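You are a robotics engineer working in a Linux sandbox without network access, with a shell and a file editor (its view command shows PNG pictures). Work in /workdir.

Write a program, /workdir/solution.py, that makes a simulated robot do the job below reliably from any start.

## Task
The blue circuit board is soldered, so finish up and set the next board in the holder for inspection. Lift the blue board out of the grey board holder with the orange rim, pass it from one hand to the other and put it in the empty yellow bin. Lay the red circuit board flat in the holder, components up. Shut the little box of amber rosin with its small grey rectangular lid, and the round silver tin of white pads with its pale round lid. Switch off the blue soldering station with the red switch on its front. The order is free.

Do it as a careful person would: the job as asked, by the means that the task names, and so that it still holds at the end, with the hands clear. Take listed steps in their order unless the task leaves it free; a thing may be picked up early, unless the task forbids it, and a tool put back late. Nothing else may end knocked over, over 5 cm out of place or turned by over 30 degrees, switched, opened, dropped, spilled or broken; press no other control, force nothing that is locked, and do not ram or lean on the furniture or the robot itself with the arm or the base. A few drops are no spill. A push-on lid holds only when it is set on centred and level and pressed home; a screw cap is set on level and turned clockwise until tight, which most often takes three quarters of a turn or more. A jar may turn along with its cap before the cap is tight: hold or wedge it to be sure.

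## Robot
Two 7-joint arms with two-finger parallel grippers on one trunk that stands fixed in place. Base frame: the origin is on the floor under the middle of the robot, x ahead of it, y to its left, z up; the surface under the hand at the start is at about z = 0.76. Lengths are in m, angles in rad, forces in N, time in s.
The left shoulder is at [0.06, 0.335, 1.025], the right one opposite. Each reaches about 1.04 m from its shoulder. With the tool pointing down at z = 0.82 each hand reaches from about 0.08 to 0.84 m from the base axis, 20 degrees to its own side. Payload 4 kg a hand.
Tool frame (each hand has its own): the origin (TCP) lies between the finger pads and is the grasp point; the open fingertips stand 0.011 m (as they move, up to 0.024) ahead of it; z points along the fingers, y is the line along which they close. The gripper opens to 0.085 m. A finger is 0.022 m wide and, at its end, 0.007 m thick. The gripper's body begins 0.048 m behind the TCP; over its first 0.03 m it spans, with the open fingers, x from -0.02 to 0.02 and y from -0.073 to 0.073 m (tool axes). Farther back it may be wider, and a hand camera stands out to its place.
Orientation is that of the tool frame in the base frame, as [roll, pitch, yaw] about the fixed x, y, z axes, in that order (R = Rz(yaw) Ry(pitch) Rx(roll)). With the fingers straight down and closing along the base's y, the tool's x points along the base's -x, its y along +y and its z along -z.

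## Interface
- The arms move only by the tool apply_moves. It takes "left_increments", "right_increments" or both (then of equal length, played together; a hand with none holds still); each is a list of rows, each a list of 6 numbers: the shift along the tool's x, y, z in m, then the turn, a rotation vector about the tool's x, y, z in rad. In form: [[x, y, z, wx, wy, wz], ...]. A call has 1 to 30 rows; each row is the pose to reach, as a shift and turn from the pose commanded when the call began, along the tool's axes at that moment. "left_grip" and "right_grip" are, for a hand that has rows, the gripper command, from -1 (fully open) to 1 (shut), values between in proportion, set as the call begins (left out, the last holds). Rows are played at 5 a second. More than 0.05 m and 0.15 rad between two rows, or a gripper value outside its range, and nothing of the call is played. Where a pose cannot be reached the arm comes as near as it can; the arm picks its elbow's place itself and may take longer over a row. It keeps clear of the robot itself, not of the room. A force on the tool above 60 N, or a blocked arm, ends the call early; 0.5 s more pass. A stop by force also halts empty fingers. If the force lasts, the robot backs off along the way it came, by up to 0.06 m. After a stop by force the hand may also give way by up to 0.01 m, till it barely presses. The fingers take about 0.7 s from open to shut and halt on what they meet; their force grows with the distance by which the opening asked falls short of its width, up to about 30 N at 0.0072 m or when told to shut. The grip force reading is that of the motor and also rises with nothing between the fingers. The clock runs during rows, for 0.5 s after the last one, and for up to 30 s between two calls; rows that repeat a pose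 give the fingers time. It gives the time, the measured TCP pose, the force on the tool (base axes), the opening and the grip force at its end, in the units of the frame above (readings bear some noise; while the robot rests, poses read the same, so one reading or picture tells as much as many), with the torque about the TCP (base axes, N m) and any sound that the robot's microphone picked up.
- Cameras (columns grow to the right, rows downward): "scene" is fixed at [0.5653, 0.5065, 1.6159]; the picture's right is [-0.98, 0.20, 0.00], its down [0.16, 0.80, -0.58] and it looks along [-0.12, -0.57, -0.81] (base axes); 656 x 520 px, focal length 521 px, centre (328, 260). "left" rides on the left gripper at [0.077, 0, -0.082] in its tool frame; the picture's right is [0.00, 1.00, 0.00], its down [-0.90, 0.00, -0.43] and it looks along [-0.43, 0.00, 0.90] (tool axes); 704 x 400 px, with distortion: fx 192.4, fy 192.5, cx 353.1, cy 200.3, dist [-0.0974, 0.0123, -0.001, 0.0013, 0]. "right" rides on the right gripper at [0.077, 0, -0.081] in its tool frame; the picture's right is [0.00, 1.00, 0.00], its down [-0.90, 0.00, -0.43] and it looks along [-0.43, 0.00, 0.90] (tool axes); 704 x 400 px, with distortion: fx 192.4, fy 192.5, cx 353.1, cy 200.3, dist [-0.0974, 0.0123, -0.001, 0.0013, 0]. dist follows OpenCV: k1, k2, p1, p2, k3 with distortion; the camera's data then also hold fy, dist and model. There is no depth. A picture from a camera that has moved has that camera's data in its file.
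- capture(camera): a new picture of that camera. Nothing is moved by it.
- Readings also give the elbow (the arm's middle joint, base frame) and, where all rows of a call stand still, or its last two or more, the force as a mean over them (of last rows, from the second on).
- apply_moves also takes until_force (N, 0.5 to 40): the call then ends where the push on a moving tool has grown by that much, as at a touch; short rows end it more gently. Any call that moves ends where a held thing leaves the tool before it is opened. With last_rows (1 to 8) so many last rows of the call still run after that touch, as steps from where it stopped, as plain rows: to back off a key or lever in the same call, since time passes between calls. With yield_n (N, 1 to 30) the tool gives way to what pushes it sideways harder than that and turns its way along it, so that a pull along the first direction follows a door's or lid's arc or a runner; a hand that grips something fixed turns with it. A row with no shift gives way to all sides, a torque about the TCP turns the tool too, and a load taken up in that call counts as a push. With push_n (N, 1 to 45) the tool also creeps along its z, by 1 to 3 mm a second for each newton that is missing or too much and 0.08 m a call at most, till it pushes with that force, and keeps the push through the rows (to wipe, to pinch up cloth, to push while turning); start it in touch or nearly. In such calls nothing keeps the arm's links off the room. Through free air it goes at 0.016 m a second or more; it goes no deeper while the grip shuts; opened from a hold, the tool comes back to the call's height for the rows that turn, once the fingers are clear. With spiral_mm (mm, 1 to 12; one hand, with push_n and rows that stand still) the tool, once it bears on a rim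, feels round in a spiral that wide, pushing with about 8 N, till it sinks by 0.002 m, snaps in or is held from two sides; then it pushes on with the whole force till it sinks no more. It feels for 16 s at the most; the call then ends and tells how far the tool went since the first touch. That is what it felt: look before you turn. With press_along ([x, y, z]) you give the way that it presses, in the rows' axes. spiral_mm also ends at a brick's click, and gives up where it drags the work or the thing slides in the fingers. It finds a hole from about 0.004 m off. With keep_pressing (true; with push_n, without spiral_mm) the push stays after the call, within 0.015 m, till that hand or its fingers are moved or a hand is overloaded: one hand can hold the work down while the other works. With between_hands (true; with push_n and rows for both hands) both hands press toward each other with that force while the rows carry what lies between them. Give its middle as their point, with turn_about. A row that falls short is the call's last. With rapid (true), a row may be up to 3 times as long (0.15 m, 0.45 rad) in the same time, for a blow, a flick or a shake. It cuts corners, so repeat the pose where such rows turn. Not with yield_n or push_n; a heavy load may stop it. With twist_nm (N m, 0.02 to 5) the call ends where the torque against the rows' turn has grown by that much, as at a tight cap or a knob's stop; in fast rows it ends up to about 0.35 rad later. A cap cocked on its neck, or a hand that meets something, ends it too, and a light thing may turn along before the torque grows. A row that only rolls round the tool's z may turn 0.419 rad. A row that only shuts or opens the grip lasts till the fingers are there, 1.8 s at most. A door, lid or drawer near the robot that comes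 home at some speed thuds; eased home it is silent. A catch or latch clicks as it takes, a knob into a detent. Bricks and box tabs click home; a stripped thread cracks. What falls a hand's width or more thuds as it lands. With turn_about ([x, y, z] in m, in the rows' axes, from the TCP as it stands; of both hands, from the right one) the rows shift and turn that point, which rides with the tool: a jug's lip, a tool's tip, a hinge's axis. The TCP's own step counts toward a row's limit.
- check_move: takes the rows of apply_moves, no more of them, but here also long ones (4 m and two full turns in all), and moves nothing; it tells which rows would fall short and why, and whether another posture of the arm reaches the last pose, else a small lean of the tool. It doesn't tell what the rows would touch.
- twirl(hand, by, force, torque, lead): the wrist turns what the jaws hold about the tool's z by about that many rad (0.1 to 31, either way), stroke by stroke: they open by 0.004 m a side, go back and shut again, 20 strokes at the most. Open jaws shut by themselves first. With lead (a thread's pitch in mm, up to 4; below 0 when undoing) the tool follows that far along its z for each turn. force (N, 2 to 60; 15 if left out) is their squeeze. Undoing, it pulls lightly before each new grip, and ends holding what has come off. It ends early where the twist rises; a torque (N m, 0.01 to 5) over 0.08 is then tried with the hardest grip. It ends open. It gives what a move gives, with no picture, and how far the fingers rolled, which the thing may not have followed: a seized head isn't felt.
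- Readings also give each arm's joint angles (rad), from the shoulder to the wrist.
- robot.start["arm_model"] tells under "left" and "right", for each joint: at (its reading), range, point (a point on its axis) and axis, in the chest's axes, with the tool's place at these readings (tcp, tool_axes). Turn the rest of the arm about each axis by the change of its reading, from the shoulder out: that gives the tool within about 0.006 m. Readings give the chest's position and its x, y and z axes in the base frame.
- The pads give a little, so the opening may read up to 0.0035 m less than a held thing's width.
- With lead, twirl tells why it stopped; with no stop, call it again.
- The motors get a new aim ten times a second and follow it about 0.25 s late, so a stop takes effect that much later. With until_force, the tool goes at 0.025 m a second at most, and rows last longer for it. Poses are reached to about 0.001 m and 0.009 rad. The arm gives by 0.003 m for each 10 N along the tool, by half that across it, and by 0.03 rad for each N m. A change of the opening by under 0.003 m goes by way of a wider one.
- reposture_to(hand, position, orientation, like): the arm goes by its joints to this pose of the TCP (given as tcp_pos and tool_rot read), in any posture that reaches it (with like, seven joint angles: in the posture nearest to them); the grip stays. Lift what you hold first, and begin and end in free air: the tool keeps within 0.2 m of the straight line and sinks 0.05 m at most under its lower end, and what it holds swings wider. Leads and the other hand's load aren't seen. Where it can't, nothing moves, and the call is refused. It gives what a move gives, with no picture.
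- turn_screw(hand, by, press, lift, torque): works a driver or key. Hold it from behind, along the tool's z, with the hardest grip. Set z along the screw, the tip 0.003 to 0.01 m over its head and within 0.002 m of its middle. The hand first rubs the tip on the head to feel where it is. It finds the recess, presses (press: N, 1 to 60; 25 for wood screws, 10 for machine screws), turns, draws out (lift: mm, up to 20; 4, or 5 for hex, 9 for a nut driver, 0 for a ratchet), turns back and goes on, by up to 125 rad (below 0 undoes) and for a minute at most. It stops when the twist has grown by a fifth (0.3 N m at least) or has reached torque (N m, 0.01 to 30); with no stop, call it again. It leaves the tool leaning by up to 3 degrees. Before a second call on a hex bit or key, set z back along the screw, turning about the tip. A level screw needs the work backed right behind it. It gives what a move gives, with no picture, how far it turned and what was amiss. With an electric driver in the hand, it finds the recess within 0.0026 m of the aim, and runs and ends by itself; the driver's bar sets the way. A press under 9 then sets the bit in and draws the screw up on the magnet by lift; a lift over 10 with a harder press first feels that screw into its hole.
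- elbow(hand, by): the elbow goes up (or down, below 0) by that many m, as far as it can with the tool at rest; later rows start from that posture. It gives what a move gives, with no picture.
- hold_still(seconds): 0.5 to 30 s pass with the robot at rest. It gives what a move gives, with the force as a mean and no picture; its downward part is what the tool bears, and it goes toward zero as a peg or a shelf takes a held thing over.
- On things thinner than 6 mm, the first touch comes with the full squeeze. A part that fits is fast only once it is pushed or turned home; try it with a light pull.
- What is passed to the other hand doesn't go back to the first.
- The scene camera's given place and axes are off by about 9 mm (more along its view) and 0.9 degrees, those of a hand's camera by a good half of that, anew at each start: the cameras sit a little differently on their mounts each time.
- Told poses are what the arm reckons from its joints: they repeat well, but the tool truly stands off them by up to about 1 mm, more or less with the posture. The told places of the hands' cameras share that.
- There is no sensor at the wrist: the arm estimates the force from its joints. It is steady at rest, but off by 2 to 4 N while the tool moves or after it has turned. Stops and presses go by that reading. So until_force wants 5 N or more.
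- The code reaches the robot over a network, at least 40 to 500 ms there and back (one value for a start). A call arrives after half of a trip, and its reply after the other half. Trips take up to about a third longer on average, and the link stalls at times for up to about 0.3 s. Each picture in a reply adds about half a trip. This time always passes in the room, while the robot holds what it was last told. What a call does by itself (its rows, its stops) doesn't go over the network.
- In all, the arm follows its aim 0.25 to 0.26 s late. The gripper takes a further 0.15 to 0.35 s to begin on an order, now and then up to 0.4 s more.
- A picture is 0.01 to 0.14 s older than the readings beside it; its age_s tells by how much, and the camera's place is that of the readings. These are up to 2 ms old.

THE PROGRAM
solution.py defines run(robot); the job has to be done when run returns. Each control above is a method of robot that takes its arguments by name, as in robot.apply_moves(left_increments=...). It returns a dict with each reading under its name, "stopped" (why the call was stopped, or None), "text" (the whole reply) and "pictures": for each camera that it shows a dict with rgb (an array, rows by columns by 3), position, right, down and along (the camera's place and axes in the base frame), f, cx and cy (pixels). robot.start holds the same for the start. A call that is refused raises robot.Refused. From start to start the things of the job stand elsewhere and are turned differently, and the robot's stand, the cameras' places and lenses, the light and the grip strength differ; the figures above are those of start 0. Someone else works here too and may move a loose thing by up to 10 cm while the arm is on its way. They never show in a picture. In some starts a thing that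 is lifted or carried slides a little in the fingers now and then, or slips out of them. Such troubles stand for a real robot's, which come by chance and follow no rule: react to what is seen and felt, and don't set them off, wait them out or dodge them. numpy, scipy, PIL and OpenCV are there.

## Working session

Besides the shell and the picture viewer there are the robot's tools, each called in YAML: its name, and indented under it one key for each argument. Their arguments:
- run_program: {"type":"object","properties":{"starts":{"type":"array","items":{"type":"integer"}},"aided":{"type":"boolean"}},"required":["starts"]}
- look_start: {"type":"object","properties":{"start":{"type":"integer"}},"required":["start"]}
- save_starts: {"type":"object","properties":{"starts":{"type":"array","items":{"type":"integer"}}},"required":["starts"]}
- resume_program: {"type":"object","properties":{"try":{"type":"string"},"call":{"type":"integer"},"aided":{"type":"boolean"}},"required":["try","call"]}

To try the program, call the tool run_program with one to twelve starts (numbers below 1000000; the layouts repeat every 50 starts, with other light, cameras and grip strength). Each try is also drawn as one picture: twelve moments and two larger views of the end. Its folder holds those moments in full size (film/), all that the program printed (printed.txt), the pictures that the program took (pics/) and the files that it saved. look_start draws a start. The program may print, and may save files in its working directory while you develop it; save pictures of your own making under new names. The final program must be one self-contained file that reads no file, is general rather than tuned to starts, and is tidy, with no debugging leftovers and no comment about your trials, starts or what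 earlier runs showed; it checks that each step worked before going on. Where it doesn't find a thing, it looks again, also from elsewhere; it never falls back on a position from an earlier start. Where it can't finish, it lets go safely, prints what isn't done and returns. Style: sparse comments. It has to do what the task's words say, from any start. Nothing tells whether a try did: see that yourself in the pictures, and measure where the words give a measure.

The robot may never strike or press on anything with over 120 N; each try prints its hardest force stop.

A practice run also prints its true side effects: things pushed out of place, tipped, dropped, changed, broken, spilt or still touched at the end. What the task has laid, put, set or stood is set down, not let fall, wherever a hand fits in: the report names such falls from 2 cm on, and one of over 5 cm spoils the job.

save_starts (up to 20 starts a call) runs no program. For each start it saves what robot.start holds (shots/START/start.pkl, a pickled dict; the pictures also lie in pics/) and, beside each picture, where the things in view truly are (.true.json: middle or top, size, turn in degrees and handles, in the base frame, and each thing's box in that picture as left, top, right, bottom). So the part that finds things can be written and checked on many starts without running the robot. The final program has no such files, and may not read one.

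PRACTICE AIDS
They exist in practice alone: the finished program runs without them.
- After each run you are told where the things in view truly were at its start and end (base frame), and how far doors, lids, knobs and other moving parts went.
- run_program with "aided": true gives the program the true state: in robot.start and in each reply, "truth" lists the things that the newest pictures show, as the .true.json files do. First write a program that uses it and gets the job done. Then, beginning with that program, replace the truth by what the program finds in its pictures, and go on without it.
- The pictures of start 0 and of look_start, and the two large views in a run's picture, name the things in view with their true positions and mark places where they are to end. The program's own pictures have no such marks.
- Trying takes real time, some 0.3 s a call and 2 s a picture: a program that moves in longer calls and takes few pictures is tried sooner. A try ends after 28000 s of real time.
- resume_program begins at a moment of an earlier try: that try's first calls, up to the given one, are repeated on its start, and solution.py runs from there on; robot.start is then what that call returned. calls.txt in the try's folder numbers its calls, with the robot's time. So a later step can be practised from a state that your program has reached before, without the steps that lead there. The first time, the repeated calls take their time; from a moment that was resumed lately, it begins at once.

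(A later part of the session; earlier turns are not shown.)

```bash
cd /workdir && cat src/e_bench.py
```

```text
# ---------------------------------------------------------------- looking, picking and carrying

SAFE = 0.89
PARK = {"left": down((0.36, 0.47, 1.02), 1.5), "right": down((0.38, -0.45, 1.02), -1.5)}
SURVEY = {
    "left": [(0.42, 0.33, 0.97, 0.5, 0), (0.42, 0.10, 0.92, 0.3, 0), (0.58, 0.12, 0.90, 0.8, 0),
             (0.42, 0.05, 0.89, 1.5, 0), (0.55, 0.18, 0.90, 2.3, 0), (0.60, 0.12, 0.90, PI, -0.9),
             (0.50, 0.10, 0.89, PI, -0.4), (0.42, 0.20, 0.94, 4.3, 0)],
    "right": [(0.45, -0.05, 0.90, -0.2, 0), (0.60, -0.10, 0.90, -0.4, 0), (0.60, -0.28, 0.90, -0.6, 0),
              (0.56, -0.36, 0.90, -1.6, 0), (0.52, -0.20, 0.89, -2.4, 0), (0.60, -0.12, 0.89, PI, -0.9),
              (0.52, -0.25, 0.89, PI, -0.4), (0.50, 0.0, 0.90, -4.3, 0)],
}
WHOLE_BENCH = (0.6, 0.02), (0.42, 0.58)


class Bench:
    def __init__(self, robot):
        readings = dict(robot.start)
        self.left, self.right = self.hands = Hand(robot, "left", readings), Hand(robot, "right", readings)
        self.places = {}

    def rise(self, hand, z):
        if hand.pose[2, 3] < z - 0.002:
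            if MONITOR in self.places and MONITOR.distance(
                    self.places[MONITOR], at(at_height(hand.aim, z), hand_points(hand.width))).min() < 0.004:
                hand.move(shift(z=0.012) @ backed(hand.aim, 0.06), 0.01)
            hand.play(hand.line(at_height(hand.aim, z), 0.03))

    def untwist(self, hand):
        """Low work lets the forearm twist; set that right well clear of everything."""
        if abs(hand.angles[4]) > 1.0 and not hand.load:
            self.rise(hand, SAFE)
            hand.move(shift(*np.r_[0.48, hand.chain.shoulder[1] / 3, 1.02] - at(hand.aim)) @ hand.aim)
            hand.reposture(hand.aim, 0.22)

    def park(self, hand):
        self.untwist(hand)
        if not hand.is_at(PARK[hand.side], 0.01):
            self.rise(hand, 0.96)
            hand.swing(PARK[hand.side])
        if abs(hand.angles[[2, 4]]).max() > 0.5:
            hand.reposture(PARK[hand.side], 0.2)

    def use(self, hand):
        self.park(self.left if hand is self.right else self.right)
        return hand

    def hand_for(self, *things):
        for hand in self.hands:
            if hand.load in things:
                return hand
        spots = np.array([at(self.whereabouts(thing)) for thing in things])
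        return self.use(min(self.hands, key=lambda hand: abs(norm(spots - hand.chain.shoulder, axis=1) - 0.53).max()))

    def clearance(self, frames, width, ignore=(), load=np.zeros((0, 3))):
        """The least distance between the known things and a hand at any of these poses."""
        shape = np.vstack([hand_points(width), load])
        points = np.vstack([at(frame, shape) for frame in frames])
        low, high = points.min(0), points.max(0)
        return min([thing.distance(pose, points).min() for thing, pose in self.places.items() if thing not in ignore
                    and norm((np.clip(pose[:3, 3], low, high) - pose[:3, 3])[:2]) < norm(thing.body[:2]) / 2 + 0.03] + [0.03])

    def travel(self, hand, goal, opening=None):
        """Bring an empty hand to the goal from above."""
        self.untwist(hand)
        self.rise(hand, SAFE)
        above = at_height(goal, max(SAFE, goal[2, 3]))
        if self.clearance(hand.line(above, 0.03), hand.width) < 0.005:
            for frame in (hand.aim, above):
                hand.move(shift(x=-0.1) @ frame, 0.04)
        hand.swing(above)
        hand.move(goal, opening=opening)

    def carry(self, hand, goal, ignore=()):
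        """Bring the load to the goal, no higher than it takes to clear what is in the way."""
        corners = hand.load_points
        ends = [shift(z=TABLE + 0.04 - at(frame, corners)[:, 2].min()) @ frame for frame in (hand.aim, goal)]
        for extra in np.arange(0, 0.09, 0.01):
            begin, end = (at_height(frame, max(frame[2, 3], low[2, 3] + extra)) for frame, low in zip((hand.aim, goal), ends))
            if self.clearance(hand.line(end, 0.015, begin=begin), hand.width, (hand.load, *ignore), corners) > 0.008:
                break
        hand.move(begin)
        hand.swing(end)
        hand.move(goal)

    def look(self, hand):
        return View(hand, hand.call("capture", camera=hand.side)["pictures"][hand.side])

    def look_past_load(self, hand):
        view = self.look(hand)
        if hand.load:
            view.hide(at(view.tool, hand.load_points))
        if MONITOR in self.places:
            for y in np.linspace(-0.95, 0.95, 20):
                block = np.array(list(itertools.product((-1, 1), (y - 0.05, y + 0.05), (0, 0.04, 0.1))))
                view.hide(at(self.places[MONITOR], block * (*MONITOR.half, 1)))
        return view

    def survey(self, hand):
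        """Picture the bench from many sides; the first time, also measure the camera's mount."""
        self.rise(self.use(hand), SAFE)
        if not hand.load:
            hand.grip(0.085)
        views = []
        for *position, yaw, tilt in SURVEY[hand.side]:
            hand.swing(down(position, yaw, tilt))
            views.append(self.look_past_load(hand))
        if not hand.survey:
            hand.mount = calibrate(views)
            for view in views:
                view.take_mount()
        hand.survey = views

    def recognise(self, views, thing, middle, half, askew=False):
        """Search the views for the thing and note its place. Returns its pose, or None."""
        levels = {BLUE: (BED, 0.0, BIN_FLOOR)}.get(thing, (0.0,))
        tries = [(z, LYING) for z in levels] + [(z, ASKEW) for z in (0.005, 0.014, 0.023, 0.032) if askew]
        pose, share = None, 0.0
        for z, slack in tries:
            pose, share = max((pose, share), search(views, thing, shift(*middle, TABLE + z), half, slack), key=lambda found: found[1])
            if share > (thing.sure + 0.9) / 2:
                break
        if share < thing.sure:
            return None
        if thing is DRIVER and thing in self.places:
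            pose = pose @ turn(z=PI if pose[:, 0] @ self.places[thing][:, 0] < 0 else 0)
        elif thing in (BLUE, RED, DRIVER):
            pose = right_way_round(views, thing, pose)
        self.places[thing] = pose
        return pose

    def whereabouts(self, thing):
        """Where the thing was last seen; a thing that is lost is sought all over the bench."""
        for hand in sorted(self.hands, key=lambda hand: hand.is_at(PARK[hand.side], 0.01)):
            if thing not in self.places:
                self.survey(hand)
                self.recognise(hand.survey, thing, *WHOLE_BENCH, askew=True)
        if thing not in self.places:
            raise Setback(f"the {thing.name} is nowhere to be seen")
        return self.places[thing]

    def viewpoints(self, hand, spot, yaw):
        """Two poses side by side from which the camera sees the spot, as near to this yaw as may be."""
        homeward = (hand.chain.shoulder - spot)[:2] / norm((hand.chain.shoulder - spot)[:2])
        for back in (0, 0.04, -0.04, 0.08, -0.08, 0.12, 0.17):
            for swing in (0, 0.4, -0.4, 0.9, -0.9, 1.5, -1.5, 2.3, -2.3):
                middle = down((*spot[:2] + back * homeward, SAFE), yaw + swing) @ shift(x=-0.06 if hand.load else 0)
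                pair = [middle @ shift(y=-0.03), middle @ shift(y=0.03)]
                if at(inv(middle), spot)[0] > -0.015 and self.clearance(pair, 0.085) > 0.012 and hand.reaches(*pair):
                    return pair
        raise Setback("there is no place to look from")

    def inspect(self, hand, spot, yaw=None):
        views = []
        for frame in self.viewpoints(hand, spot, hand.chain.split(hand.aim)[5] if yaw is None else yaw):
            self.travel(hand, frame, None if hand.load else 0.085)
            views.append(self.look_past_load(hand))
        return views

    def locate(self, hand, thing, yaw=None):
        """Look at the thing closely; if it is not there, look from another side, then everywhere."""
        yaw = hand.chain.split(hand.aim)[5] if yaw is None else yaw
        for _ in range(2):
            spot = at(self.whereabouts(thing))
            self.use(hand)
            for swing in (0.0, 1.6):
                views = self.inspect(hand, spot, yaw + swing)
                pose = self.recognise(views, thing, spot[:2], 0.13, askew=True)
                if pose is not None and norm((at(pose) - spot)[:2]) > 0.02:
                    views = self.inspect(hand, at(pose), yaw + swing)
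                    pose = self.recognise(views, thing, at(pose)[:2], 0.03, askew=True)
                if pose is not None:
                    return pose, views
            del self.places[thing]
        raise Setback(f"the {thing.name} could not be made out")

    def choose(self, hand, frames, width, ignore=(), extra=None):
        """Index of the reachable pose with the most room around it and the least turning to get there."""
        now = hand.chain.split(hand.aim)[5]
        costs = []
        for index, frame in enumerate(frames):
            room = self.clearance([frame, at_height(frame, SAFE)], width, ignore)
            cost = 0.05 * abs(hand.chain.split(frame)[5] - now) + 100 * max(0.0, 0.015 - room)
            costs.append((cost + (extra[index] if extra else 0), index, room))
        for _, index, room in sorted(costs):
            if room > -0.002 and hand.reaches(frames[index], at_height(frames[index], SAFE - 0.02)):
                return index
        return None

    def pick(self, hand, thing, grips, opening, width, costs=None):
        """Take the thing by one of the grips: tool poses in its frame, for the fingers shut on it."""
        pose = self.whereabouts(thing)
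        index = self.choose(hand, [pose @ grip for grip in grips], opening, (thing, HOLDER), costs)
        pose, views = self.locate(hand, thing, None if index is None else hand.chain.split(pose @ grips[index])[5])
        index = self.choose(hand, [pose @ grip for grip in grips], opening, (thing, HOLDER), costs)
        if index is None:
            raise Setback(f"the {thing.name} cannot be reached")
        grip = grips[index]
        self.travel(hand, shift(z=0.03) @ pose @ grip, opening)
        views.append(self.look(hand))
        if fit(views[-1:], thing, pose)[1] < 0.7 * thing.sure:
            raise Setback(f"the {thing.name} is no longer where it was")
        pose = self.places[thing] = fit(views, thing, pose)[0]

        hand.settle(shift(z=0.009) @ pose @ grip)
        goal = shift(z=-0.009) @ hand.aim
        growth = tip(width) - tip(opening)
        if hand.feel(shift(z=-growth - (0.004 if thing.hue is None else 0.001)) @ goal):
            goal = at_height(goal, hand.pose[2, 3] + growth + 0.0004)
        hand.move(goal)
        if hand.pose[2, 3] > (pose @ grip)[2, 3] + 0.0025:
            raise Setback(f"the fingers met something beside the {thing.name}")
        if abs(hand.grip(0) - width) > 0.003:
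            hand.grip(opening)
            raise Setback(f"the fingers missed the {thing.name}")
        hand.load, hand.held, hand.held_width = thing, inv(hand.pose) @ pose, hand.width
        hand.move(shift(z=0.012) @ hand.aim, 0.005)

    def check_load(self, hand):
        """False if the load is gone; it is then taken to lie under the hand."""
        if hand.load and hand.width < hand.held_width - 0.004:
            pose = hand.pose @ hand.held
            self.places[hand.load] = shift(*at(pose)[:2], TABLE) @ turn(z=yaw_of(pose))
            hand.load = None
        return hand.load is not None

    def measure_load(self, hand, view):
        """Find how the load sits in the fingers now."""
        thing = hand.load
        if not self.check_load(hand):
            raise Setback(f"the {thing.name} has slipped out")
        if thing.hue is None:
            slips = [shift(x=x) for x in (0, 0.003, -0.003, 0.006, -0.006)]
            slack = (0.01, 0.01, 0.0002, 0.005, 0.005, 0.005)
        else:
            slips = [shift(x=x) @ turn(z=a) for a in (0, 0.1, -0.1, 0.22, -0.22) for x in (0, 0.004, -0.004)]
            slack = (0.01, 0.01, 0.0005, 0.02, 0.02, 0.5)
        best, best_share = hand.held, 0.0
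        for slip in slips:
            held, share = fit([view], thing, slip @ hand.held, slack, held=True)
            if share > best_share + 0.1:
                best, best_share = held, share
        if best_share > 0.4:
            hand.held = best

    def let_go(self, hand):
        self.places[hand.load] = hand.pose @ hand.held
        hand.load = None
        hand.grip(hand.width + 0.011)
        hand.play(hand.line(shift(z=0.03) @ hand.aim, 0.008))

    def put_back(self, hand):
        """Set the load down where it was taken from."""
        goal = self.places[hand.load] @ inv(hand.held)
        self.carry(hand, shift(z=0.015) @ goal)
        hand.feel(shift(z=-0.07) @ goal)
        self.let_go(hand)
```

```bash
cd /workdir && cat src/f_fetch.py
```

```text
# ---------------------------------------------------------------- fetching from under the monitor

def slanted(x, z, tilt, width):
    """A hand leaning forward along x, the lower corner of its fingertips at (x, 0, z)."""
    return down((x, 0, z), PI, -tilt) @ shift(0.011, 0, -tip(width))


class Fetcher(Bench):
    """Gets the rosin box out of places where an upright hand cannot work."""

    def __init__(self, robot):
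        super().__init__(robot)
        self.driver_home = self.ashtray_home = None

    def monitor_corner(self):
        if MONITOR not in self.places:
            raise Setback("the monitor could not be made out")
        return at_height(self.places[MONITOR] @ shift(-MONITOR.half[0], MONITOR.half[1]), TABLE)

    def skimming(self, hand, frame):
        """The pose at the height that just clears the bench's small things."""
        lowest = at(frame, np.vstack([hand.load_points, (-0.011, 0, tip(0))]))[:, 2].min()
        return shift(z=TABLE + 0.029 - lowest) @ frame

    def glide(self, hand, goal, ignore=()):
        """Bring a leaning hand to the goal low over the bench, backing out and in as far as it takes."""
        if not hand.load and (hand.aim[:3, 2] @ goal[:3, 2] < 0.8 or hand.aim[2, 3] > TABLE + 0.08):
            self.travel(hand, self.skimming(hand, backed(goal, 0.03)))

        def room(frames):
            return self.clearance(frames, hand.width, (hand.load, *ignore), hand.load_points)

        def lane(end, distance):
            for frame in [end] + [self.skimming(hand, backed(end, d)) for d in (min(distance, 0.06), distance)]:
                yaw, roll, pitch = Rotation.from_matrix((frame @ FLIP)[:3, :3]).as_euler("ZXY")
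                yield np.r_[at(frame), yaw % (2 * PI), -pitch, roll]

        def course(out, back_in):
            stops = list(lane(hand.aim, out)) + list(lane(goal, back_in))[::-1]
            return [down(p[:3], *p[3:]) for a, b in zip(stops, stops[1:])
                    for p in np.linspace(a, b, int(max(norm((b - a)[:3]) / 0.012, norm((b - a)[3:]) / 0.06)) + 2)]

        rows = max((course(*lengths) for lengths in itertools.product((0, 0.03, 0.06, 0.12, 0.18), repeat=2)),
                   key=lambda rows: min(room(rows), 0.012) - 5e-5 * len(rows))
        if room(rows) < min(0.001, room([hand.aim]) - 0.001):
            raise Setback("there is no free way over the bench")
        stopped = hand.play(rows)
        if stopped:
            raise Setback(f"the {hand.side} hand was stopped: {stopped}")
        hand.move(goal)

    def peer(self, hand):
        """Seek the box from the front, under the monitor, and then round the monitor's left end."""
        corner, views = self.monitor_corner(), []
        if not hand.load:
            hand.grip(0.018)
        for stands in (((-0.15, -0.05), (-0.14, 0.04)), ((0.02, 0.085), (0.07, 0.085))):
            for stand in stands:
                self.glide(hand, self.skimming(hand, corner @ down((*stand, 0), PI, -1.15)))
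                views.append(self.look_past_load(hand))
            box = self.recognise(views, ROSIN, at(corner, (0.03, -0.07, 0))[:2], 0.2)
            if box is not None:
                break
        if stand[0] > 0:
            self.glide(hand, backed(hand.aim, 0.15))
        if box is None:
            self.places.pop(ROSIN, None)

    def slanted_grip(self, hand, thing, margin=0.003):
        """The best leaning grip that has room: tool pose, the thing's pose in the tool, opening and width."""
        if thing is DRIVER and self.driver_home is None:
            far = at(inv(self.monitor_corner()) @ self.places[ROSIN])[0] > 0.085
            ways = [(-tilt, 0, 0, -0.027 if far else -0.018, tilt, 0.017, 0.03) for tilt in (1.15, 1.05, 0.95, 0.85)]
        elif thing is DRIVER:
            ways = [(abs(tilt - 0.8) - 10 * x, yaw, 0, x, tilt, 0.017, 0.03)
                    for yaw in (0, PI) for x in (0.01, -0.01, -0.025) for tilt in np.arange(0.35, 1.2, 0.1)]
        else:
            ways = [(tilt + 2 * abs(skew) - 30 * x, quarter * PI / 2, skew, x, tilt, width, width + length * abs(np.sin(skew)) + 0.012)
                    for quarter, (width, length) in enumerate([(0.017, 0.034), (0.034, 0.017)] * 2)
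                    for skew in np.arange(-0.6, 0.61, 0.1) for x in (0, -0.008) for tilt in np.arange(0.35, 1.0, 0.1)
                    if width < length or (abs(skew) < 0.25 and x == 0)]
        for _, yaw, skew, x, tilt, width, opening in sorted(ways):
            grip = turn(z=yaw) @ slanted(x, 0.0012, tilt, width)
            frame = self.places[thing] @ turn(z=skew) @ grip
            if frame[0, 2] > -0.3 and self.clearance([frame, backed(frame, 0.015)], opening, (thing, DRIVER)) > margin \
                    and self.clearance([frame], width, (thing, DRIVER)) > margin and hand.reaches(frame):
                return frame, inv(grip), opening, width
        return None

    def scoop(self, hand, thing):
        """Take the thing with a leaning hand, looking at it from two sides on the way in."""
        def plan(margin):
            way = self.slanted_grip(hand, thing, margin)
            if way is None:
                del self.places[thing]
                raise Setback(f"there is no room to take the {thing.name}")
            return way

        for aside in (0.05, 0.0):
            frame, _, opening, _ = plan(0.002)
            stands = [self.skimming(hand, backed(frame, 0.05 + aside) @ shift(y=y)) for y in (aside, -aside)]
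            self.glide(hand, max(stands, key=lambda stand: self.clearance([stand], opening)))
            hand.grip(opening)
            if self.recognise([self.look_past_load(hand)], thing, at(self.places[thing])[:2], 0.12) is None:
                del self.places[thing]
                raise Setback(f"the {thing.name} is no longer where it was")
        frame, held, opening, width = plan(0.001)
        hand.grip(opening)
        self.glide(hand, shift(z=0.005) @ backed(frame, 0.008), (thing,))
        if hand.feel(frame):
            hand.move(shift(z=0.002) @ hand.aim)
        if abs(hand.grip(0) - width) > 0.004:
            hand.grip(opening)
            raise Setback(f"the fingers missed the {thing.name}")
        hand.load, hand.held, hand.held_width = thing, held, hand.width
        if thing is DRIVER and self.driver_home is None:
            self.driver_home = self.places[DRIVER]
        hand.move(shift(z=0.008) @ backed(hand.aim, 0.012), 0.004)

    def lay_down(self, hand, pose):
        goal = pose @ inv(hand.held)
        self.glide(hand, shift(z=0.012) @ goal)
        hand.feel(shift(z=-0.008) @ goal, step=0.0012)
        if not self.check_load(hand):
            raise Setback("the load has slipped out")
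        self.let_go(hand)

    def stroke(self, hand):
        """Tool poses for one sweep of the screwdriver that brings the box forward; it slides square to the shaft."""
        corner, box = self.monitor_corner(), self.places[ROSIN]
        outline, from_tip = at(box, ROSIN.hull), inv(hand.held @ shift(*DRIVER_TIP))

        def has_room(*frames):
            return self.clearance(frames, hand.width, (DRIVER, ROSIN), hand.load_points) > 0.0005

        def cost(way):
            behind, left, _ = at(inv(corner), at(box) + way)
            cramped = max(0, 0.028 - FOOT.distance(self.places[FOOT], outline + way).min())
            astray = 1.5 * max(0, left + 0.01 + 0.4 * behind) + 0.6 * max(0, -0.09 - left) - 0.3 * left
            return max(behind, -0.035) + 1.5 * cramped + astray

        def options():
            for side, yaw in itertools.product((-1, 1), np.arange(-0.9, 0.7, 0.05)):
                shaft = shift(*at(box)) @ turn(z=yaw_of(corner) + yaw)
                beside = -(side * at(inv(shaft), outline)[:, 1]).min() + 0.006
                for over, (height, slant) in itertools.product(
                        (0.028, 0.023, 0.019, 0.015, 0.01), ((0.0085, 0.15), (0.009, 0.11), (0.0105, 0.135), (0.0105, 0.08))):
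                    point = shaft @ shift(over, -side * beside, height - over * slant)
                    begin = point @ turn(y=slant) @ from_tip
                    if has_room(begin):
                        hover = at_height(point, TABLE + 0.022) @ shift(-0.02) @ turn(y=slant - 0.09) @ from_tip
                        for length in (0.02, 0.03, 0.045, 0.06):
                            way, slack = side * np.outer((length, beside - 0.01), shaft[:3, 1])
                            yield cost(way) - 1.5 * min(over, 0.024), [
                                hover, begin, shift(*way + slack) @ begin, shift(*way) @ begin, shift(*way) @ hover]
                        break

        for _, frames in sorted(options(), key=lambda option: option[0]):
            if has_room(*frames) and hand.reaches(*frames):
                return frames
        raise Setback("the screwdriver does not reach the rosin box")

    def rake(self, hand):
        before = self.places[ROSIN]
        hover, *sweep = self.stroke(hand)
        self.glide(hand, hover)
        for frame in sweep:
            hand.move(frame, 0.004, swing=0.03)
        self.peer(hand)
        if ROSIN not in self.places or norm(at(self.places[ROSIN] - before)) < 0.003:
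            raise Setback("the rosin box did not follow the screwdriver")

    def borrow_driver(self, hand):
        if not hand.load:
            self.whereabouts(DRIVER)
            self.scoop(self.use(hand), DRIVER)

    def return_driver(self):
        if self.driver_home is not None:
            self.borrow_driver(self.right)
            self.lay_down(self.right, self.driver_home)
            self.driver_home = None

    def move_ashtray(self, hand, spot):
        """Lift the ashtray a little and set it down on another spot of the monitor's foot."""
        grip = turn(z=yaw_of(self.monitor_corner())) @ slanted(0.003, 0.024, 1.15, 0.075)
        self.travel(hand, backed(shift(*at(self.whereabouts(ASHTRAY))) @ grip, 0.07), 0.085)
        if self.recognise([self.look(hand)], ASHTRAY, at(self.places[ASHTRAY])[:2], 0.05) is None:
            raise Setback("the ashtray is no longer where it was")
        frame = shift(*at(self.places[ASHTRAY])) @ grip
        hand.move(backed(frame, 0.05))
        if hand.feel(frame, step=0.004) or hand.grip(0.05) < 0.058:
            hand.move(backed(hand.aim, 0.06), 0.005, 0.085)
            raise Setback("the fingers missed the ashtray")
        hand.play([shift(*p) @ shift(z=0.004) @ grip for p in np.linspace(at(self.places[ASHTRAY]), spot, 16)[[0, 0, *range(16)]]])
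        hand.feel(shift(*spot) @ grip, step=0.001)
        self.places[ASHTRAY] = shift(*spot)
        hand.grip(0.085)
        hand.move(backed(hand.aim, 0.07), 0.008)
        pose = self.recognise([self.look(hand)], ASHTRAY, spot[:2], 0.09)
        if pose is None or norm(at(pose) - spot) > 0.01:
            raise Setback("the ashtray is not where it was set down")

    def bare_spot(self, hand):
        """A pose for the box on bare bench, with room for an upright hand."""
        points = grid(shift(*at(hand.aim)[:2] - (0.15, 0), TABLE), 0.2, 0.004)
        shade = fuse(hand.survey, points, lambda rgb: np.log(rgb.max(-1) + 20))
        busy = ndimage.maximum_filter(np.nan_to_num(ndimage.morphological_gradient(shade, 3), nan=1.0), 17)
        points, busy = points[::3, ::3].reshape(-1, 3), busy[::3, ::3].ravel()
        for point in points[np.argsort(np.maximum(busy, 0.3) + norm(points - at(hand.aim), axis=1))]:
            pose = shift(*point) @ turn(z=yaw_of(hand.aim @ hand.held) - bearing(hand.aim[:, 2]))
            upright = [down(point + (0, 0, 0.03), yaw) for yaw in (PI / 2, -PI / 2)]
            if self.clearance([pose @ inv(hand.held), upright[1]], 0.05, (ROSIN,)) > 0.012 and hand.reaches(shift(0.03) @ upright[1]):
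                return pose
        raise Setback("there is no free spot for the rosin box")

    def free_hands(self):
        for hand in self.hands:
            if hand.load is ROSIN:
                self.lay_down(hand, self.bare_spot(hand))
            elif hand.load not in (None, DRIVER):
                self.put_back(hand)
        self.return_driver()

    def tidy_up(self):
        self.free_hands()
        if self.ashtray_home is not None:
            self.move_ashtray(self.use(self.right), self.ashtray_home)
            self.ashtray_home = None

    def fetch_rosin(self):
        hand = self.use(self.right)
        for _ in range(14):
            if self.slanted_grip(hand, ROSIN, 0.006 if hand.load else 0.003):
                break
            corner = self.monitor_corner()
            aside = at(corner, (-0.058, -0.278, 0))
            if not hand.load and at(inv(corner) @ self.places[ROSIN])[1] < -0.1 and norm(at(self.whereabouts(ASHTRAY)) - aside) > 0.015:
                self.ashtray_home = at(self.places[ASHTRAY]) if self.ashtray_home is None else self.ashtray_home
                self.move_ashtray(hand, aside)
            self.borrow_driver(hand)
            self.rake(hand)
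        self.return_driver()
        self.scoop(hand, ROSIN)
        self.lay_down(hand, self.bare_spot(hand))
```

```bash
cd /workdir && cat src/g_job.py
```

```text
# ---------------------------------------------------------------- the job

def capacitor_grips(board, tilts=(0.0,)):
    """Grips on a board's capacitor and their costs: best is to close toward the board's middle."""
    spot = capacitor(board)
    ways = [(swing, tilt) for tilt in tilts for swing in np.arange(24) * PI / 12]
    grips = [down(spot + (0, 0, 0.004 + 0.005 * abs(tilt)), bearing(spot) + PI / 2 + swing, tilt)
             @ shift(-0.006 * np.sign(tilt), 0, -tip(0.008)) for swing, tilt in ways]
    return grips, [abs(np.sin(swing)) + 10 * abs(tilt) for swing, tilt in ways]


class Job(Fetcher):
    def __init__(self, robot):
        super().__init__(robot)
        self.passed = False
        self.tries = 0

    def take_stock(self):
        for hand in (self.right, self.left):
            self.park(hand)
            if not hand.survey:
                self.survey(hand)
        views = self.left.survey + self.right.survey
        for thing in (STATION, HOLDER, BLUE, RED, BIN, TIN, TIN_LID, ROSIN, ROSIN_LID, CARTON, DRIVER):
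            self.recognise(views, thing, *WHOLE_BENCH)
        monitor = find_monitor(views)
        if monitor is not None:
            self.places[MONITOR] = monitor
            self.places[FOOT] = at_height(monitor @ shift(-0.029), TABLE)
            self.places[NECK] = at_height(monitor @ shift(0.024), TABLE)
            self.recognise(views, ASHTRAY, at(monitor, (-0.08, 0, 0))[:2], 0.12)

    def switch_off(self):
        station = self.whereabouts(STATION)
        hand = self.use(self.left)
        station = station @ turn(z=PI if station[0, 0] < 0 else 0)
        front = station @ shift(0.002 - STATION.half[0], 0, 0.045) @ turn(y=-PI / 2)

        def look_at_front(sideways):
            self.travel(hand, station @ down((-0.15, sideways, 0.09), PI, -1.0), 0.085)
            return self.look(hand)

        def glow(view):
            display = fuse([view], grid(front @ shift(0.025), (0.012, 0.035), 0.001), lambda rgb: rgb[..., 0] - rgb[..., 2])
            return np.mean(display > 60)

        views = [look_at_front(sideways) for sideways in (0.02, -0.04)]
        if self.tries and glow(views[-1]) < 0.02:
            return
        switch, share = search(views, SWITCH, front @ shift(-0.012), (0.008, 0.045), (0.02, 0.02, 0.004, 0.001, 0.001, 0.5))
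        if share < SWITCH.sure:
            raise Setback("the red switch could not be made out")
        off_side = at(switch, (0, 0, SWITCH.top)) - (0, 0, 0.006)
        touch = down(off_side, yaw_of(station) + PI, -0.9) @ shift(-0.011, 0, -tip(0))
        inward = station[:3, 0]
        hand.move(shift(*-0.04 * inward) @ shift(z=0.02) @ touch, opening=0)
        hand.move(shift(*-0.012 * inward) @ touch)
        hand.feel(shift(*0.012 * inward) @ touch, 8 + 3 * self.tries, 0.001)
        hand.play(hand.line(shift(*-0.05 * inward) @ shift(z=0.02) @ touch, 0.015))
        if glow(look_at_front(-0.04)) > 0.02:
            raise Setback("the station's display is still lit")

    def pass_blue_board(self):
        giver, taker = self.use(self.right), self.left
        if not giver.load:
            grips, costs = capacitor_grips(BLUE, (0.0, 0.15, -0.15, 0.3, -0.3))
            self.pick(giver, BLUE, grips, 0.018, 0.008, costs)
        take = down((0.022, 0, 0.001), 0, -0.95) @ shift(z=-0.009)
        short = shift(z=-0.06)
        options = []
        for z, x, y, yaw in itertools.product((0.045, 0.065, 0.085), (0.42, 0.49), (0.03, -0.03, -0.09), (1.57, 2.0, 1.2)):
            board = shift(x, y, TABLE + z) @ turn(z=yaw)
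            below = min(thing.distance(pose, at(at_height(board, TABLE))) for thing, pose in self.places.items() if thing is not BLUE)
            options.append((z - 0.2 * min(below, 0.06) + 0.002 * abs(yaw - 1.57), board))
        board = next((board for _, board in sorted(options, key=lambda option: option[0])
                      if self.clearance([board @ take, board @ take @ short], 0.07, (BLUE,)) > 0.008
                      and giver.reaches(board @ inv(giver.held)) and taker.reaches(board @ take, board @ take @ short)), None)
        if board is None:
            raise Setback("there is no room to pass the blue board")
        self.carry(giver, board @ inv(giver.held))
        self.measure_load(giver, self.look(giver))
        self.travel(taker, giver.pose @ giver.held @ take @ short, 0.068)
        self.measure_load(giver, self.look(giver))
        board = giver.pose @ giver.held
        seen, share = fit([self.look(taker)], BLUE, board, (0.002, 0.002, 0.0005, 0.002, 0.002, 0.01))
        board = seen if share > BLUE.sure else board
        if taker.feel(board @ take, 8, 0.005) or abs(taker.grip(0) - 2 * BLUE.half[1]) > 0.004:
            taker.grip(0.068)
            taker.move(taker.aim @ short)
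            raise Setback("the second hand did not get the blue board")
        taker.load, taker.held, taker.held_width = BLUE, inv(taker.pose) @ board, taker.width
        self.passed = True
        self.let_go(giver)
        giver.move(shift(*-0.08 * board[:3, 0]) @ shift(z=0.03) @ giver.aim)

    def pose_in_bin(self, hand, bin_pose):
        """The tool pose that brings the board to the bin's floor as level as the walls allow."""
        corners = at(hand.held, np.array([(x, y, 0) for x in (-1, 1) for y in (-1, 1)]) * (*BLUE.half, 0))
        shape = np.vstack([hand_points(hand.width + 0.011), corners])
        for pitch, along, yaw in itertools.product(np.arange(0, 1.0, 0.05), (0, -0.02, -0.035), (0, PI, 0.3, PI - 0.3, PI / 2, -PI / 2)):
            frame = turn(z=yaw) @ shift(along) @ turn(y=-pitch) @ inv(hand.held)
            frame = shift(z=BIN_FLOOR - at(frame, corners)[:, 2].min()) @ frame
            points = at(frame, shape)
            inside = (BIN.half - 0.011 - abs(points[:, :2])).min(1) > 0
            clear = np.where(inside, points[:, 2] > BIN_FLOOR - 1e-4, points[:, 2] > BIN.top + 0.006)
            if clear.all() and hand.reaches(bin_pose @ frame, shift(z=0.08) @ bin_pose @ frame):
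                return bin_pose @ frame
        raise Setback("the hand does not fit into the bin")

    def bin_blue_board(self):
        if not self.passed:
            self.pass_blue_board()
        hand = self.use(self.left)
        if not hand.load:
            grips, costs = capacitor_grips(BLUE)
            self.pick(hand, BLUE, grips, 0.018, 0.008, costs)
        goal = self.pose_in_bin(hand, self.whereabouts(BIN))
        self.carry(hand, shift(z=0.068) @ goal)
        bin_pose = self.confirm(hand, BIN)
        goal = self.pose_in_bin(hand, bin_pose)
        self.carry(hand, shift(z=0.068) @ goal)
        if not hand.feel(shift(z=0.008) @ goal, 8, 0.005):
            hand.feel(shift(z=-0.006) @ goal)
        if not self.check_load(hand) or hand.pose[2, 3] > goal[2, 3] + 0.01:
            raise Setback("the blue board was not brought to the bin's floor")
        self.let_go(hand)
        board = self.recognise(self.inspect(hand, at(self.places[BLUE])), BLUE, at(bin_pose)[:2], 0.08, askew=True)
        if board is None or (abs(at(inv(bin_pose) @ board)[:2]) > BIN.half).any():
            raise Setback("the blue board is not seen in the bin")

    def confirm(self, hand, target):
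        """One picture before setting down: how the load sits, and where its target stands now."""
        view = self.look(hand)
        self.measure_load(hand, view)
        view.hide(at(view.tool, hand.load_points))
        pose, share = fit([view], target, self.places[target])
        if share < 0.85 * target.sure:
            if self.recognise([view], target, at(pose)[:2], 0.13) is None:
                self.locate(hand, target)
            raise Setback(f"the {target.name} is no longer where it was")
        self.places[target] = pose
        return pose

    def lean_red_board(self, hand):
        """Set the board down with one long edge in the pocket and the other on the rim."""
        leaning = shift(0, 0.0028 - RED.half[1], BED) @ turn(x=0.1) @ shift(y=RED.half[1])
        if not hand.load:
            grips, costs = capacitor_grips(RED)
            self.pick(hand, RED, grips, 0.018, 0.008, costs)
        ways = [turn(z=yaw) @ leaning for yaw in (0, PI)]
        holder = self.whereabouts(HOLDER)
        index = self.choose(hand, [holder @ way @ inv(hand.held) for way in ways], 0.02, (RED, HOLDER))
        if index is None:
            self.put_back(hand)
            raise Setback("the holder cannot be reached with this grip")
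        self.carry(hand, self.peek_pose(hand, shift(z=0.026) @ holder @ ways[index] @ inv(hand.held)))
        holder = self.confirm(hand, HOLDER)
        self.carry(hand, shift(z=0.016) @ holder @ ways[index] @ inv(hand.held))
        self.measure_load(hand, self.look(hand))
        goal = holder @ ways[index] @ inv(hand.held)
        hand.settle(shift(z=0.01) @ goal)
        hand.feel(shift(z=-0.012) @ hand.aim, step=0.0015)
        if self.check_load(hand):
            self.let_go(hand)

    def peek_pose(self, hand, above):
        """A pose near `above` in which the load does not hide what is under that pose."""
        yaw = hand.chain.split(above)[5]
        reach = 2 * hand.load.half[1] + 0.008
        for swing in (0, 0.6, -0.6, 1.2, -1.2, 1.6, -1.6):
            frame = shift(*at(turn(z=yaw + swing), (reach, 0, 0))) @ above
            if self.clearance([frame], hand.width, (hand.load,), hand.load_points) > 0.007 and hand.reaches(frame):
                return frame
        return shift(*at(turn(z=yaw), (0.02, 0, 0.07))) @ above

    def seat_red_board(self):
        if HOLDER.distance(self.whereabouts(HOLDER), at(self.whereabouts(BLUE))) < 0.005:
            raise Setback("the holder is not empty")
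        hand = self.hand_for(RED, HOLDER)
        if hand.load or HOLDER.distance(self.places[HOLDER], at(self.places[RED])) > 0.005:
            self.lean_red_board(hand)
        fingers = [down((0, 0, tip(0)), yaw) for yaw in (0, PI)]
        index = self.choose(hand, [shift(z=0.04) @ self.places[HOLDER] @ frame for frame in fingers], 0, (RED, HOLDER))
        yaw = yaw_of(self.places[HOLDER]) + PI * (index or 0)
        holder, views = self.locate(hand, HOLDER, yaw)
        board, share = search(views, RED, holder @ shift(z=BED + 0.002), 0.02, ASKEW)
        lies = inv(holder) @ board if share > 0.4 else None
        if lies is None or abs(lies[0, 3]) > 0.0065 or abs(lies[1, 3]) > 0.009 or abs(lies[1, 0]) > 0.15:
            self.lean_red_board(hand)
            raise Setback("the red board lay askew on the holder")
        side = np.sign(lies[1, 3] - 0.03 * lies[1, 2])
        yaw = yaw_of(holder) + PI * round(wrap(yaw - yaw_of(holder)) / PI)

        def fingertips(y, z):
            return down(at(holder, (lies[0, 3], side * (y + 0.007), z + tip(0))), yaw)

        edge = RED.half[1] + abs(lies[1, 3])
        self.travel(hand, fingertips(edge - 0.006, 0.028), 0)
        hand.feel(fingertips(edge - 0.006, 0.016), step=0.001)
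        level = max(hand.pose[2, 3] - tip(0) - holder[2, 3] - 0.0011, 0.0192)
        hand.move(fingertips(edge + 0.004, level + 0.004))
        hand.move(fingertips(edge + 0.004, level), 0.002)
        hand.feel(fingertips(RED.half[1] - 0.003, level), 8, 0.001)
        hand.move(fingertips(0.007, 0.028))
        hand.feel(fingertips(0.007, 0.010), 10, 0.0015)
        height = hand.pose[2, 3] - tip(0) - holder[2, 3]
        self.rise(hand, SAFE)
        if height > BED + RED.top + 0.002:
            raise Setback("the red board still rests on the rim")
        holder, views = self.locate(hand, HOLDER, yaw)
        board, share = fit(views, RED, holder @ shift(lies[0, 3], 0, BED))
        if share < 0.4 or abs(at(inv(holder) @ board)[1]) > 0.0015:
            raise Setback("the red board is not seen in the pocket")

    def lid_grips(self, hand, vessel, lid):
        """The grips on the lid that leave the hand room above the vessel, and their width."""
        if lid.round:
            return [down((0, 0, tip(0.063)), yaw) for yaw in np.arange(16) * PI / 8], 0.063
        widths = (0.017, 0.034) * 2
        grips = [down((0, 0, tip(width)), quarter * PI / 2) for quarter, width in enumerate(widths)]
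        index = self.choose(hand, [self.places[vessel] @ shift(z=vessel.top) @ grip for grip in grips], 0.04, (vessel, lid))
        return ([], 0) if index is None else (grips[index % 2::2], widths[index])

    def shut(self, vessel, lid, seat):
        """Set the lid on, centred and level, and press until it snaps home."""
        hand = self.hand_for(vessel, lid)
        if not hand.load:
            grips, width = self.lid_grips(hand, vessel, lid)
            if not grips:
                raise Setback(f"there is no room above the {vessel.name}")
            self.pick(hand, lid, grips, width + 0.01, width)
        ways = [turn(z=yaw) @ shift(z=seat) for yaw in np.arange(0, 2 * PI, PI / 8 if lid.round else PI)]
        frames = [self.places[vessel] @ way @ inv(hand.held) for way in ways]
        index = self.choose(hand, frames, hand.width + 0.011, (vessel, lid))
        if index is None:
            self.put_back(hand)
            raise Setback(f"the {vessel.name} cannot be reached with this grip")
        self.carry(hand, self.peek_pose(hand, shift(z=0.04 - seat) @ frames[index]))
        goal = self.confirm(hand, vessel) @ ways[index] @ inv(hand.held)
        self.carry(hand, shift(z=0.04 - seat) @ goal)
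        hand.settle(shift(z=0.006) @ goal)
        hand.heard.clear()
        if not hand.feel(shift(z=-0.011) @ hand.aim, step=0.001) or not self.check_load(hand):
            raise Setback(f"the {lid.name} did not meet the {vessel.name}")
        hand.press(15)
        if not any("snap" in sound for sound in hand.heard):
            hand.play(hand.line(shift(z=0.025) @ hand.aim, 0.005))
            raise Setback(f"the {lid.name} did not snap home")
        self.let_go(hand)
        pose, share = fit(self.inspect(hand, at(self.places[vessel])), lid, self.places[vessel] @ shift(z=seat))
        if "pop" in hand.heard[-1] or share < 0.5 or norm((at(pose) - at(self.places[vessel]))[:2]) > 0.004:
            raise Setback(f"the {lid.name} is not seen on the {vessel.name}")

    def shut_tin(self):
        self.shut(TIN, TIN_LID, 0.023)

    def rosin_in_the_open(self):
        return (ROSIN in self.places and self.right.load is not ROSIN and self.driver_home is None
                and self.lid_grips(self.hand_for(ROSIN, ROSIN_LID), ROSIN, ROSIN_LID)[0])

    def shut_rosin(self):
        if not self.rosin_in_the_open():
            self.free_hands()
            self.peer(self.use(self.right))
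            self.whereabouts(ROSIN)
            if not self.rosin_in_the_open():
                self.fetch_rosin()
        self.shut(ROSIN, ROSIN_LID, 0.013)

    def attempt(self, step, task):
        """Try a step until it has worked; if it will not, free the hands and say so."""
        for self.tries in range(6):
            try:
                return step()
            except Setback as setback:
                print(f"{task}: {setback}")
                for hand in self.hands:
                    self.check_load(hand)
        print("NOT DONE:", task)
        for hand in self.hands:
            if hand.load:
                self.put_back(hand)


def run(robot):
    job = Job(robot)
    job.attempt(job.take_stock, "look over the bench")
    job.attempt(job.switch_off, "switch off the soldering station")
    job.attempt(job.shut_tin, "shut the tin")
    job.attempt(job.bin_blue_board, "put the blue board in the bin")
    job.attempt(job.seat_red_board, "lay the red board in the holder")
    job.attempt(job.shut_rosin, "shut the rosin box")
    job.attempt(job.tidy_up, "put borrowed things back")
    job.attempt(lambda: [job.park(hand) for hand in job.hands], "take the hands away")
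```

```bash
cd /workdir && cat res.py ev.sh lg.sh ed.py dev/only_rosin.py dev/wrap.py; ls runs | tail -30; ls shots | wc -l; cat dev/off.py
```

```text
import sys,glob,re,ast,numpy as np
for n in sys.argv[1:]:
  for d in sorted(glob.glob(f'runs/{int(n):03d}_*')):
    try: L=open(d+'/log.txt').read().split('\n')
    except OSError: print(d,open(d+'/printed.txt').read().strip()); continue
    T={}; last=''
    out=[]
    for l in L:
        m=re.match(r'   TRUE (.*?) (\[\[.*)',l)
        if m: T[m[1]]=ast.literal_eval(m[2])
        if re.match(r'\d+ \d+s',l): last=' '.join(l.split()[:2])
        if l.startswith('!!'): out.append(f'    [{last}] '+l[3:150])
        if 'Error' in l: out.append('    '+l)
    c=lambda k:np.array(T[k][0]) if k in T else np.full(3,np.nan)
    r=lambda v:' '.join('%.0f'%(x*1000) for x in v)
    print(d[5:],last,'| blue',r(c('blue power board')-c('yellow parts bin')),'| red',r(c('salvaged circuit board')-c('board holder')),T['salvaged circuit board'][2],'| tin',r(c('alcohol tin lid')-c('alcohol pad tin')),'| rosin',r(c('rosin box lid')-c('rosin box')),'| sw',T['soldering station switch'][4])
    if out: print('\n'.join(out))
# ev.sh run: recognitions and setbacks after the survey
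awk '{ if ($1 ~ /^[0-9]+$/) n=$1; if ($1=="##" || $1=="!!") print n, $0 }' runs/$1/log.txt | tail -n +13 | grep -v "rosin box NONE\|fit:pick\|slid" | sed -E -e 's/ +## / /' -e 's/tilt 0.0 //' -e 's/truetilt/tt/' -e 's/shares \[([0-9.]*).*/\1/' | cut -c1-130
# lg.sh run from to
awk -v a=$2 -v b=$3 '{ if ($1 ~ /^[0-9]+$/) n=$1; if (n>=a && n<=b) print }' runs/$1/log.txt | grep -v " PIC \| r glide<\|reposture<swing" | sed -E -e 's/stopped in row/STOP/' -e 's/\((left|right) hand\)://' -e 's/the force on the tool changed by as much as was asked.*/touch/' -e 's/(<[a-z_]+<[a-z_]+)<[a-z_<]+/\1/' -e 's/-?3\.14 //' -e 's/truetilt/tt/' | cut -c1-${4:-170}
import glob
def rep(a,b,count=1):
    hits=[f for f in sorted(glob.glob('/workdir/src/*.py')) if a in open(f).read()]
    assert len(hits)==1,(hits,a)
    s=open(hits[0]).read(); assert count==0 or s.count(a)==count,(s.count(a),a)
    open(hits[0],'w').write(s.replace(a,b))
def fn(name,new):
    """replace the def (method or function) called name"""
    import re
    for f in sorted(glob.glob('/workdir/src/*.py')):
        L=open(f).read().split('\n')
        for i,l in enumerate(L):
            m=re.match(r'( *)def '+name+r'\(',l)
            if m:
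                ind=len(m[1]); j=i+1
                while j<len(L) and (not L[j].strip() or len(L[j])-len(L[j].lstrip())>ind): j+=1
                while not L[j-1].strip(): j-=1
                L[i:j]=new.strip('\n').split('\n') if new else []
                if not new: del L[i]
                open(f,'w').write('\n'.join(L)); return
    raise KeyError(name)

Job.switch_off=Job.shut_tin=Job.bin_blue_board=Job.seat_red_board=lambda s:None

_run=run
_NAMES={'blue board':'blue power board','red board':'salvaged circuit board','board holder':'board holder','yellow bin':'yellow parts bin','tin':'alcohol pad tin','tin lid':'alcohol tin lid','rosin box':'rosin box','rosin lid':'rosin box lid','red switch':'soldering station switch','screwdriver':'cross screwdriver'}
def run(robot):
    global print, fit
    L=Log(robot); _p=print; last={}
    def print(*a):
        if str(a[0]).strip(): L.say('!!',*a)
        _p(*a)
    def cmp(tag,thing,pose):
        n=_NAMES.get(thing.name); x=''
        if pose is None: return L.say('  ##',tag,thing.name,'NONE',last.pop(thing,None))
        if n in L.T:
            t=L.T[n]; h=(t.get('size') or [0,0,0])[2]
            x='ERR %.1f %.1f %.1f yaw %.1f truetilt %s'%(*(at(pose,(0,0,h/2))-t['centre'])*1000,0 if thing.round else np.degrees(wrap(4*(yaw_of(pose)-np.radians(t.get('yaw') or 0)))/4),t.get('tilt'))
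        L.say('  ##',tag,thing.name,'%.1f %.1f %.1f yaw %.1f tilt %.1f'%(*at(pose)*1000,np.degrees(yaw_of(pose)),np.degrees(tilt_of(pose))),x,'shares',last.pop(thing,[])[:8])
    _f=fit
    def fit(views,thing,*a,**k):
        o=_f(views,thing,*a,**k); last.setdefault(thing,[]).append(round(float(o[1]),2))
        who=_tb.extract_stack()[-2].name
        if who not in('search','<listcomp>','measure_load'): cmp('fit:'+who,thing,o[0])
        return o
    _r=Bench.recognise
    def rec(s,views,thing,*a,**k):
        o=_r(s,views,thing,*a,**k); cmp('rec',thing,o); return o
    Bench.recognise=rec
    _m=Bench.measure_load
    def ml(s,hand,*a,**k):
        h0=hand.held; o=_m(s,hand,*a,**k); L.say('  ## slid',(six_of(hand.held@inv(h0))[3:]*57.3).round(1),((at(hand.held)-at(h0))*1000).round(1)); cmp('held',hand.load,hand.pose@hand.held); return o
    Bench.measure_load=ml
    try: _run(L)
    except Exception: L.say(_tb.format_exc())
    finally:
        for n in _NAMES.values():
            if n in L.T: L.true(n)
        L.close()
009_start9
010_start0
010_start33
011_start0
012_start1
012_start19
012_start2
012_start33
012_start4
012_start8
013_start33
014_start1
014_start19
014_start33
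015_start26
016_start30
017_start21
017_start30
018_start12
018_start26
019_start12
019_start21
020_start12
020_start21
021_start12
022_start12
023_start21
024_start21
025_start21
025_start9
40
import pickle,glob,os,sys,time
for f in sorted(glob.glob('/workdir/src/[a-z]_*.py')): exec(compile(open(f).read(),f,'exec'),globals())
def load(run,cal=True):
    S=pickle.load(open(run+'/shots.pkl','rb')); H={}
    mf=run+'/mount.pkl'; M=pickle.load(open(mf,'rb')) if os.path.exists(mf) else {}
    for c in('left','right'):
        h=Hand.__new__(Hand); h.side=c; h.mount=M.get(c,np.zeros(6)); H[c]=h
    def mk():
        V=[]
        for s in S:
            if s['cam']=='scene': continue
            h=H[s['cam']]; h.readings=s['state']; v=View(h,{**s,'rgb':cv2.imdecode(s['rgb'],1)}); v.s=s; v.cam=s['cam']; v.who=s['who']; v.n=s['n']; V.append(v)
        return V
    V=mk()
    if not M and cal:
        for c in H: H[c].mount=M[c]=calibrate([v for v in V if v.cam==c and 'survey' in v.who][:8])
        pickle.dump(M,open(mf,'wb')); V=mk()
    return V
def tframe(t): return shift(t['centre'][0],t['centre'][1],t['foot_top_z'][0])@turn(z=np.radians(t.get('yaw') or 0))
def show(ims,cols,name='a',sc=1):
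    ims=[np.clip(i,0,255).astype(np.uint8) for i in ims]; ims=[cv2.cvtColor(i,cv2.COLOR_GRAY2RGB) if i.ndim==2 else i for i in ims]
    if sc!=1: ims=[cv2.resize(i,None,fx=sc,fy=sc,interpolation=cv2.INTER_CUBIC if sc>1 else cv2.INTER_AREA) for i in ims]
    h=max(i.shape[0] for i in ims)+2;w=max(i.shape[1] for i in ims)+2
    W=np.zeros((h*((len(ims)+cols-1)//cols),w*cols,3),np.uint8)
    for k,i in enumerate(ims): W[h*(k//cols):h*(k//cols)+i.shape[0],w*(k%cols):w*(k%cols)+i.shape[1]]=i
    cv2.imwrite(f'/workdir/v/{name}.png',W[...,::-1])
import json
NAMES={BLUE:'blue power board',RED:'salvaged circuit board',HOLDER:'board holder',BIN:'yellow parts bin',TIN:'alcohol pad tin',TIN_LID:'alcohol tin lid',ROSIN:'rosin box',ROSIN_LID:'rosin box lid'}
def bench(s):
    sys.path.insert(0,'/workdir'); from summ import truth
    class R: start=pickle.load(open(f'/workdir/shots/{s}/start.pkl','rb'))
    J=Job(R); T=truth(s); o=shift(*np.array(T['board holder bed']['top'][:2])-[0.58,0.07]); J.o=o
    for t in(RED,BIN,TIN,ROSIN): J.places[t]=at_height(tframe(T[NAMES[t]]),TABLE)
    J.places[BIN]=J.places[BIN]@turn(z=PI/2)
    J.places[HOLDER]=o@shift(.58,.07,TABLE)@turn(z=-PI/2); J.places[BLUE]=J.places[HOLDER]@shift(z=BED)
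    J.places[TIN_LID]=o@shift(.32,.07,TABLE); J.places[ROSIN_LID]=o@shift(.59,-.28,TABLE)@turn(z=PI/2)
    J.places[STATION]=o@shift(.812,.121,TABLE); J.places[MONITOR]=o@shift(.804,-.169,.81)@turn(z=-.08)@shift(.013,-.23)
    return J
```

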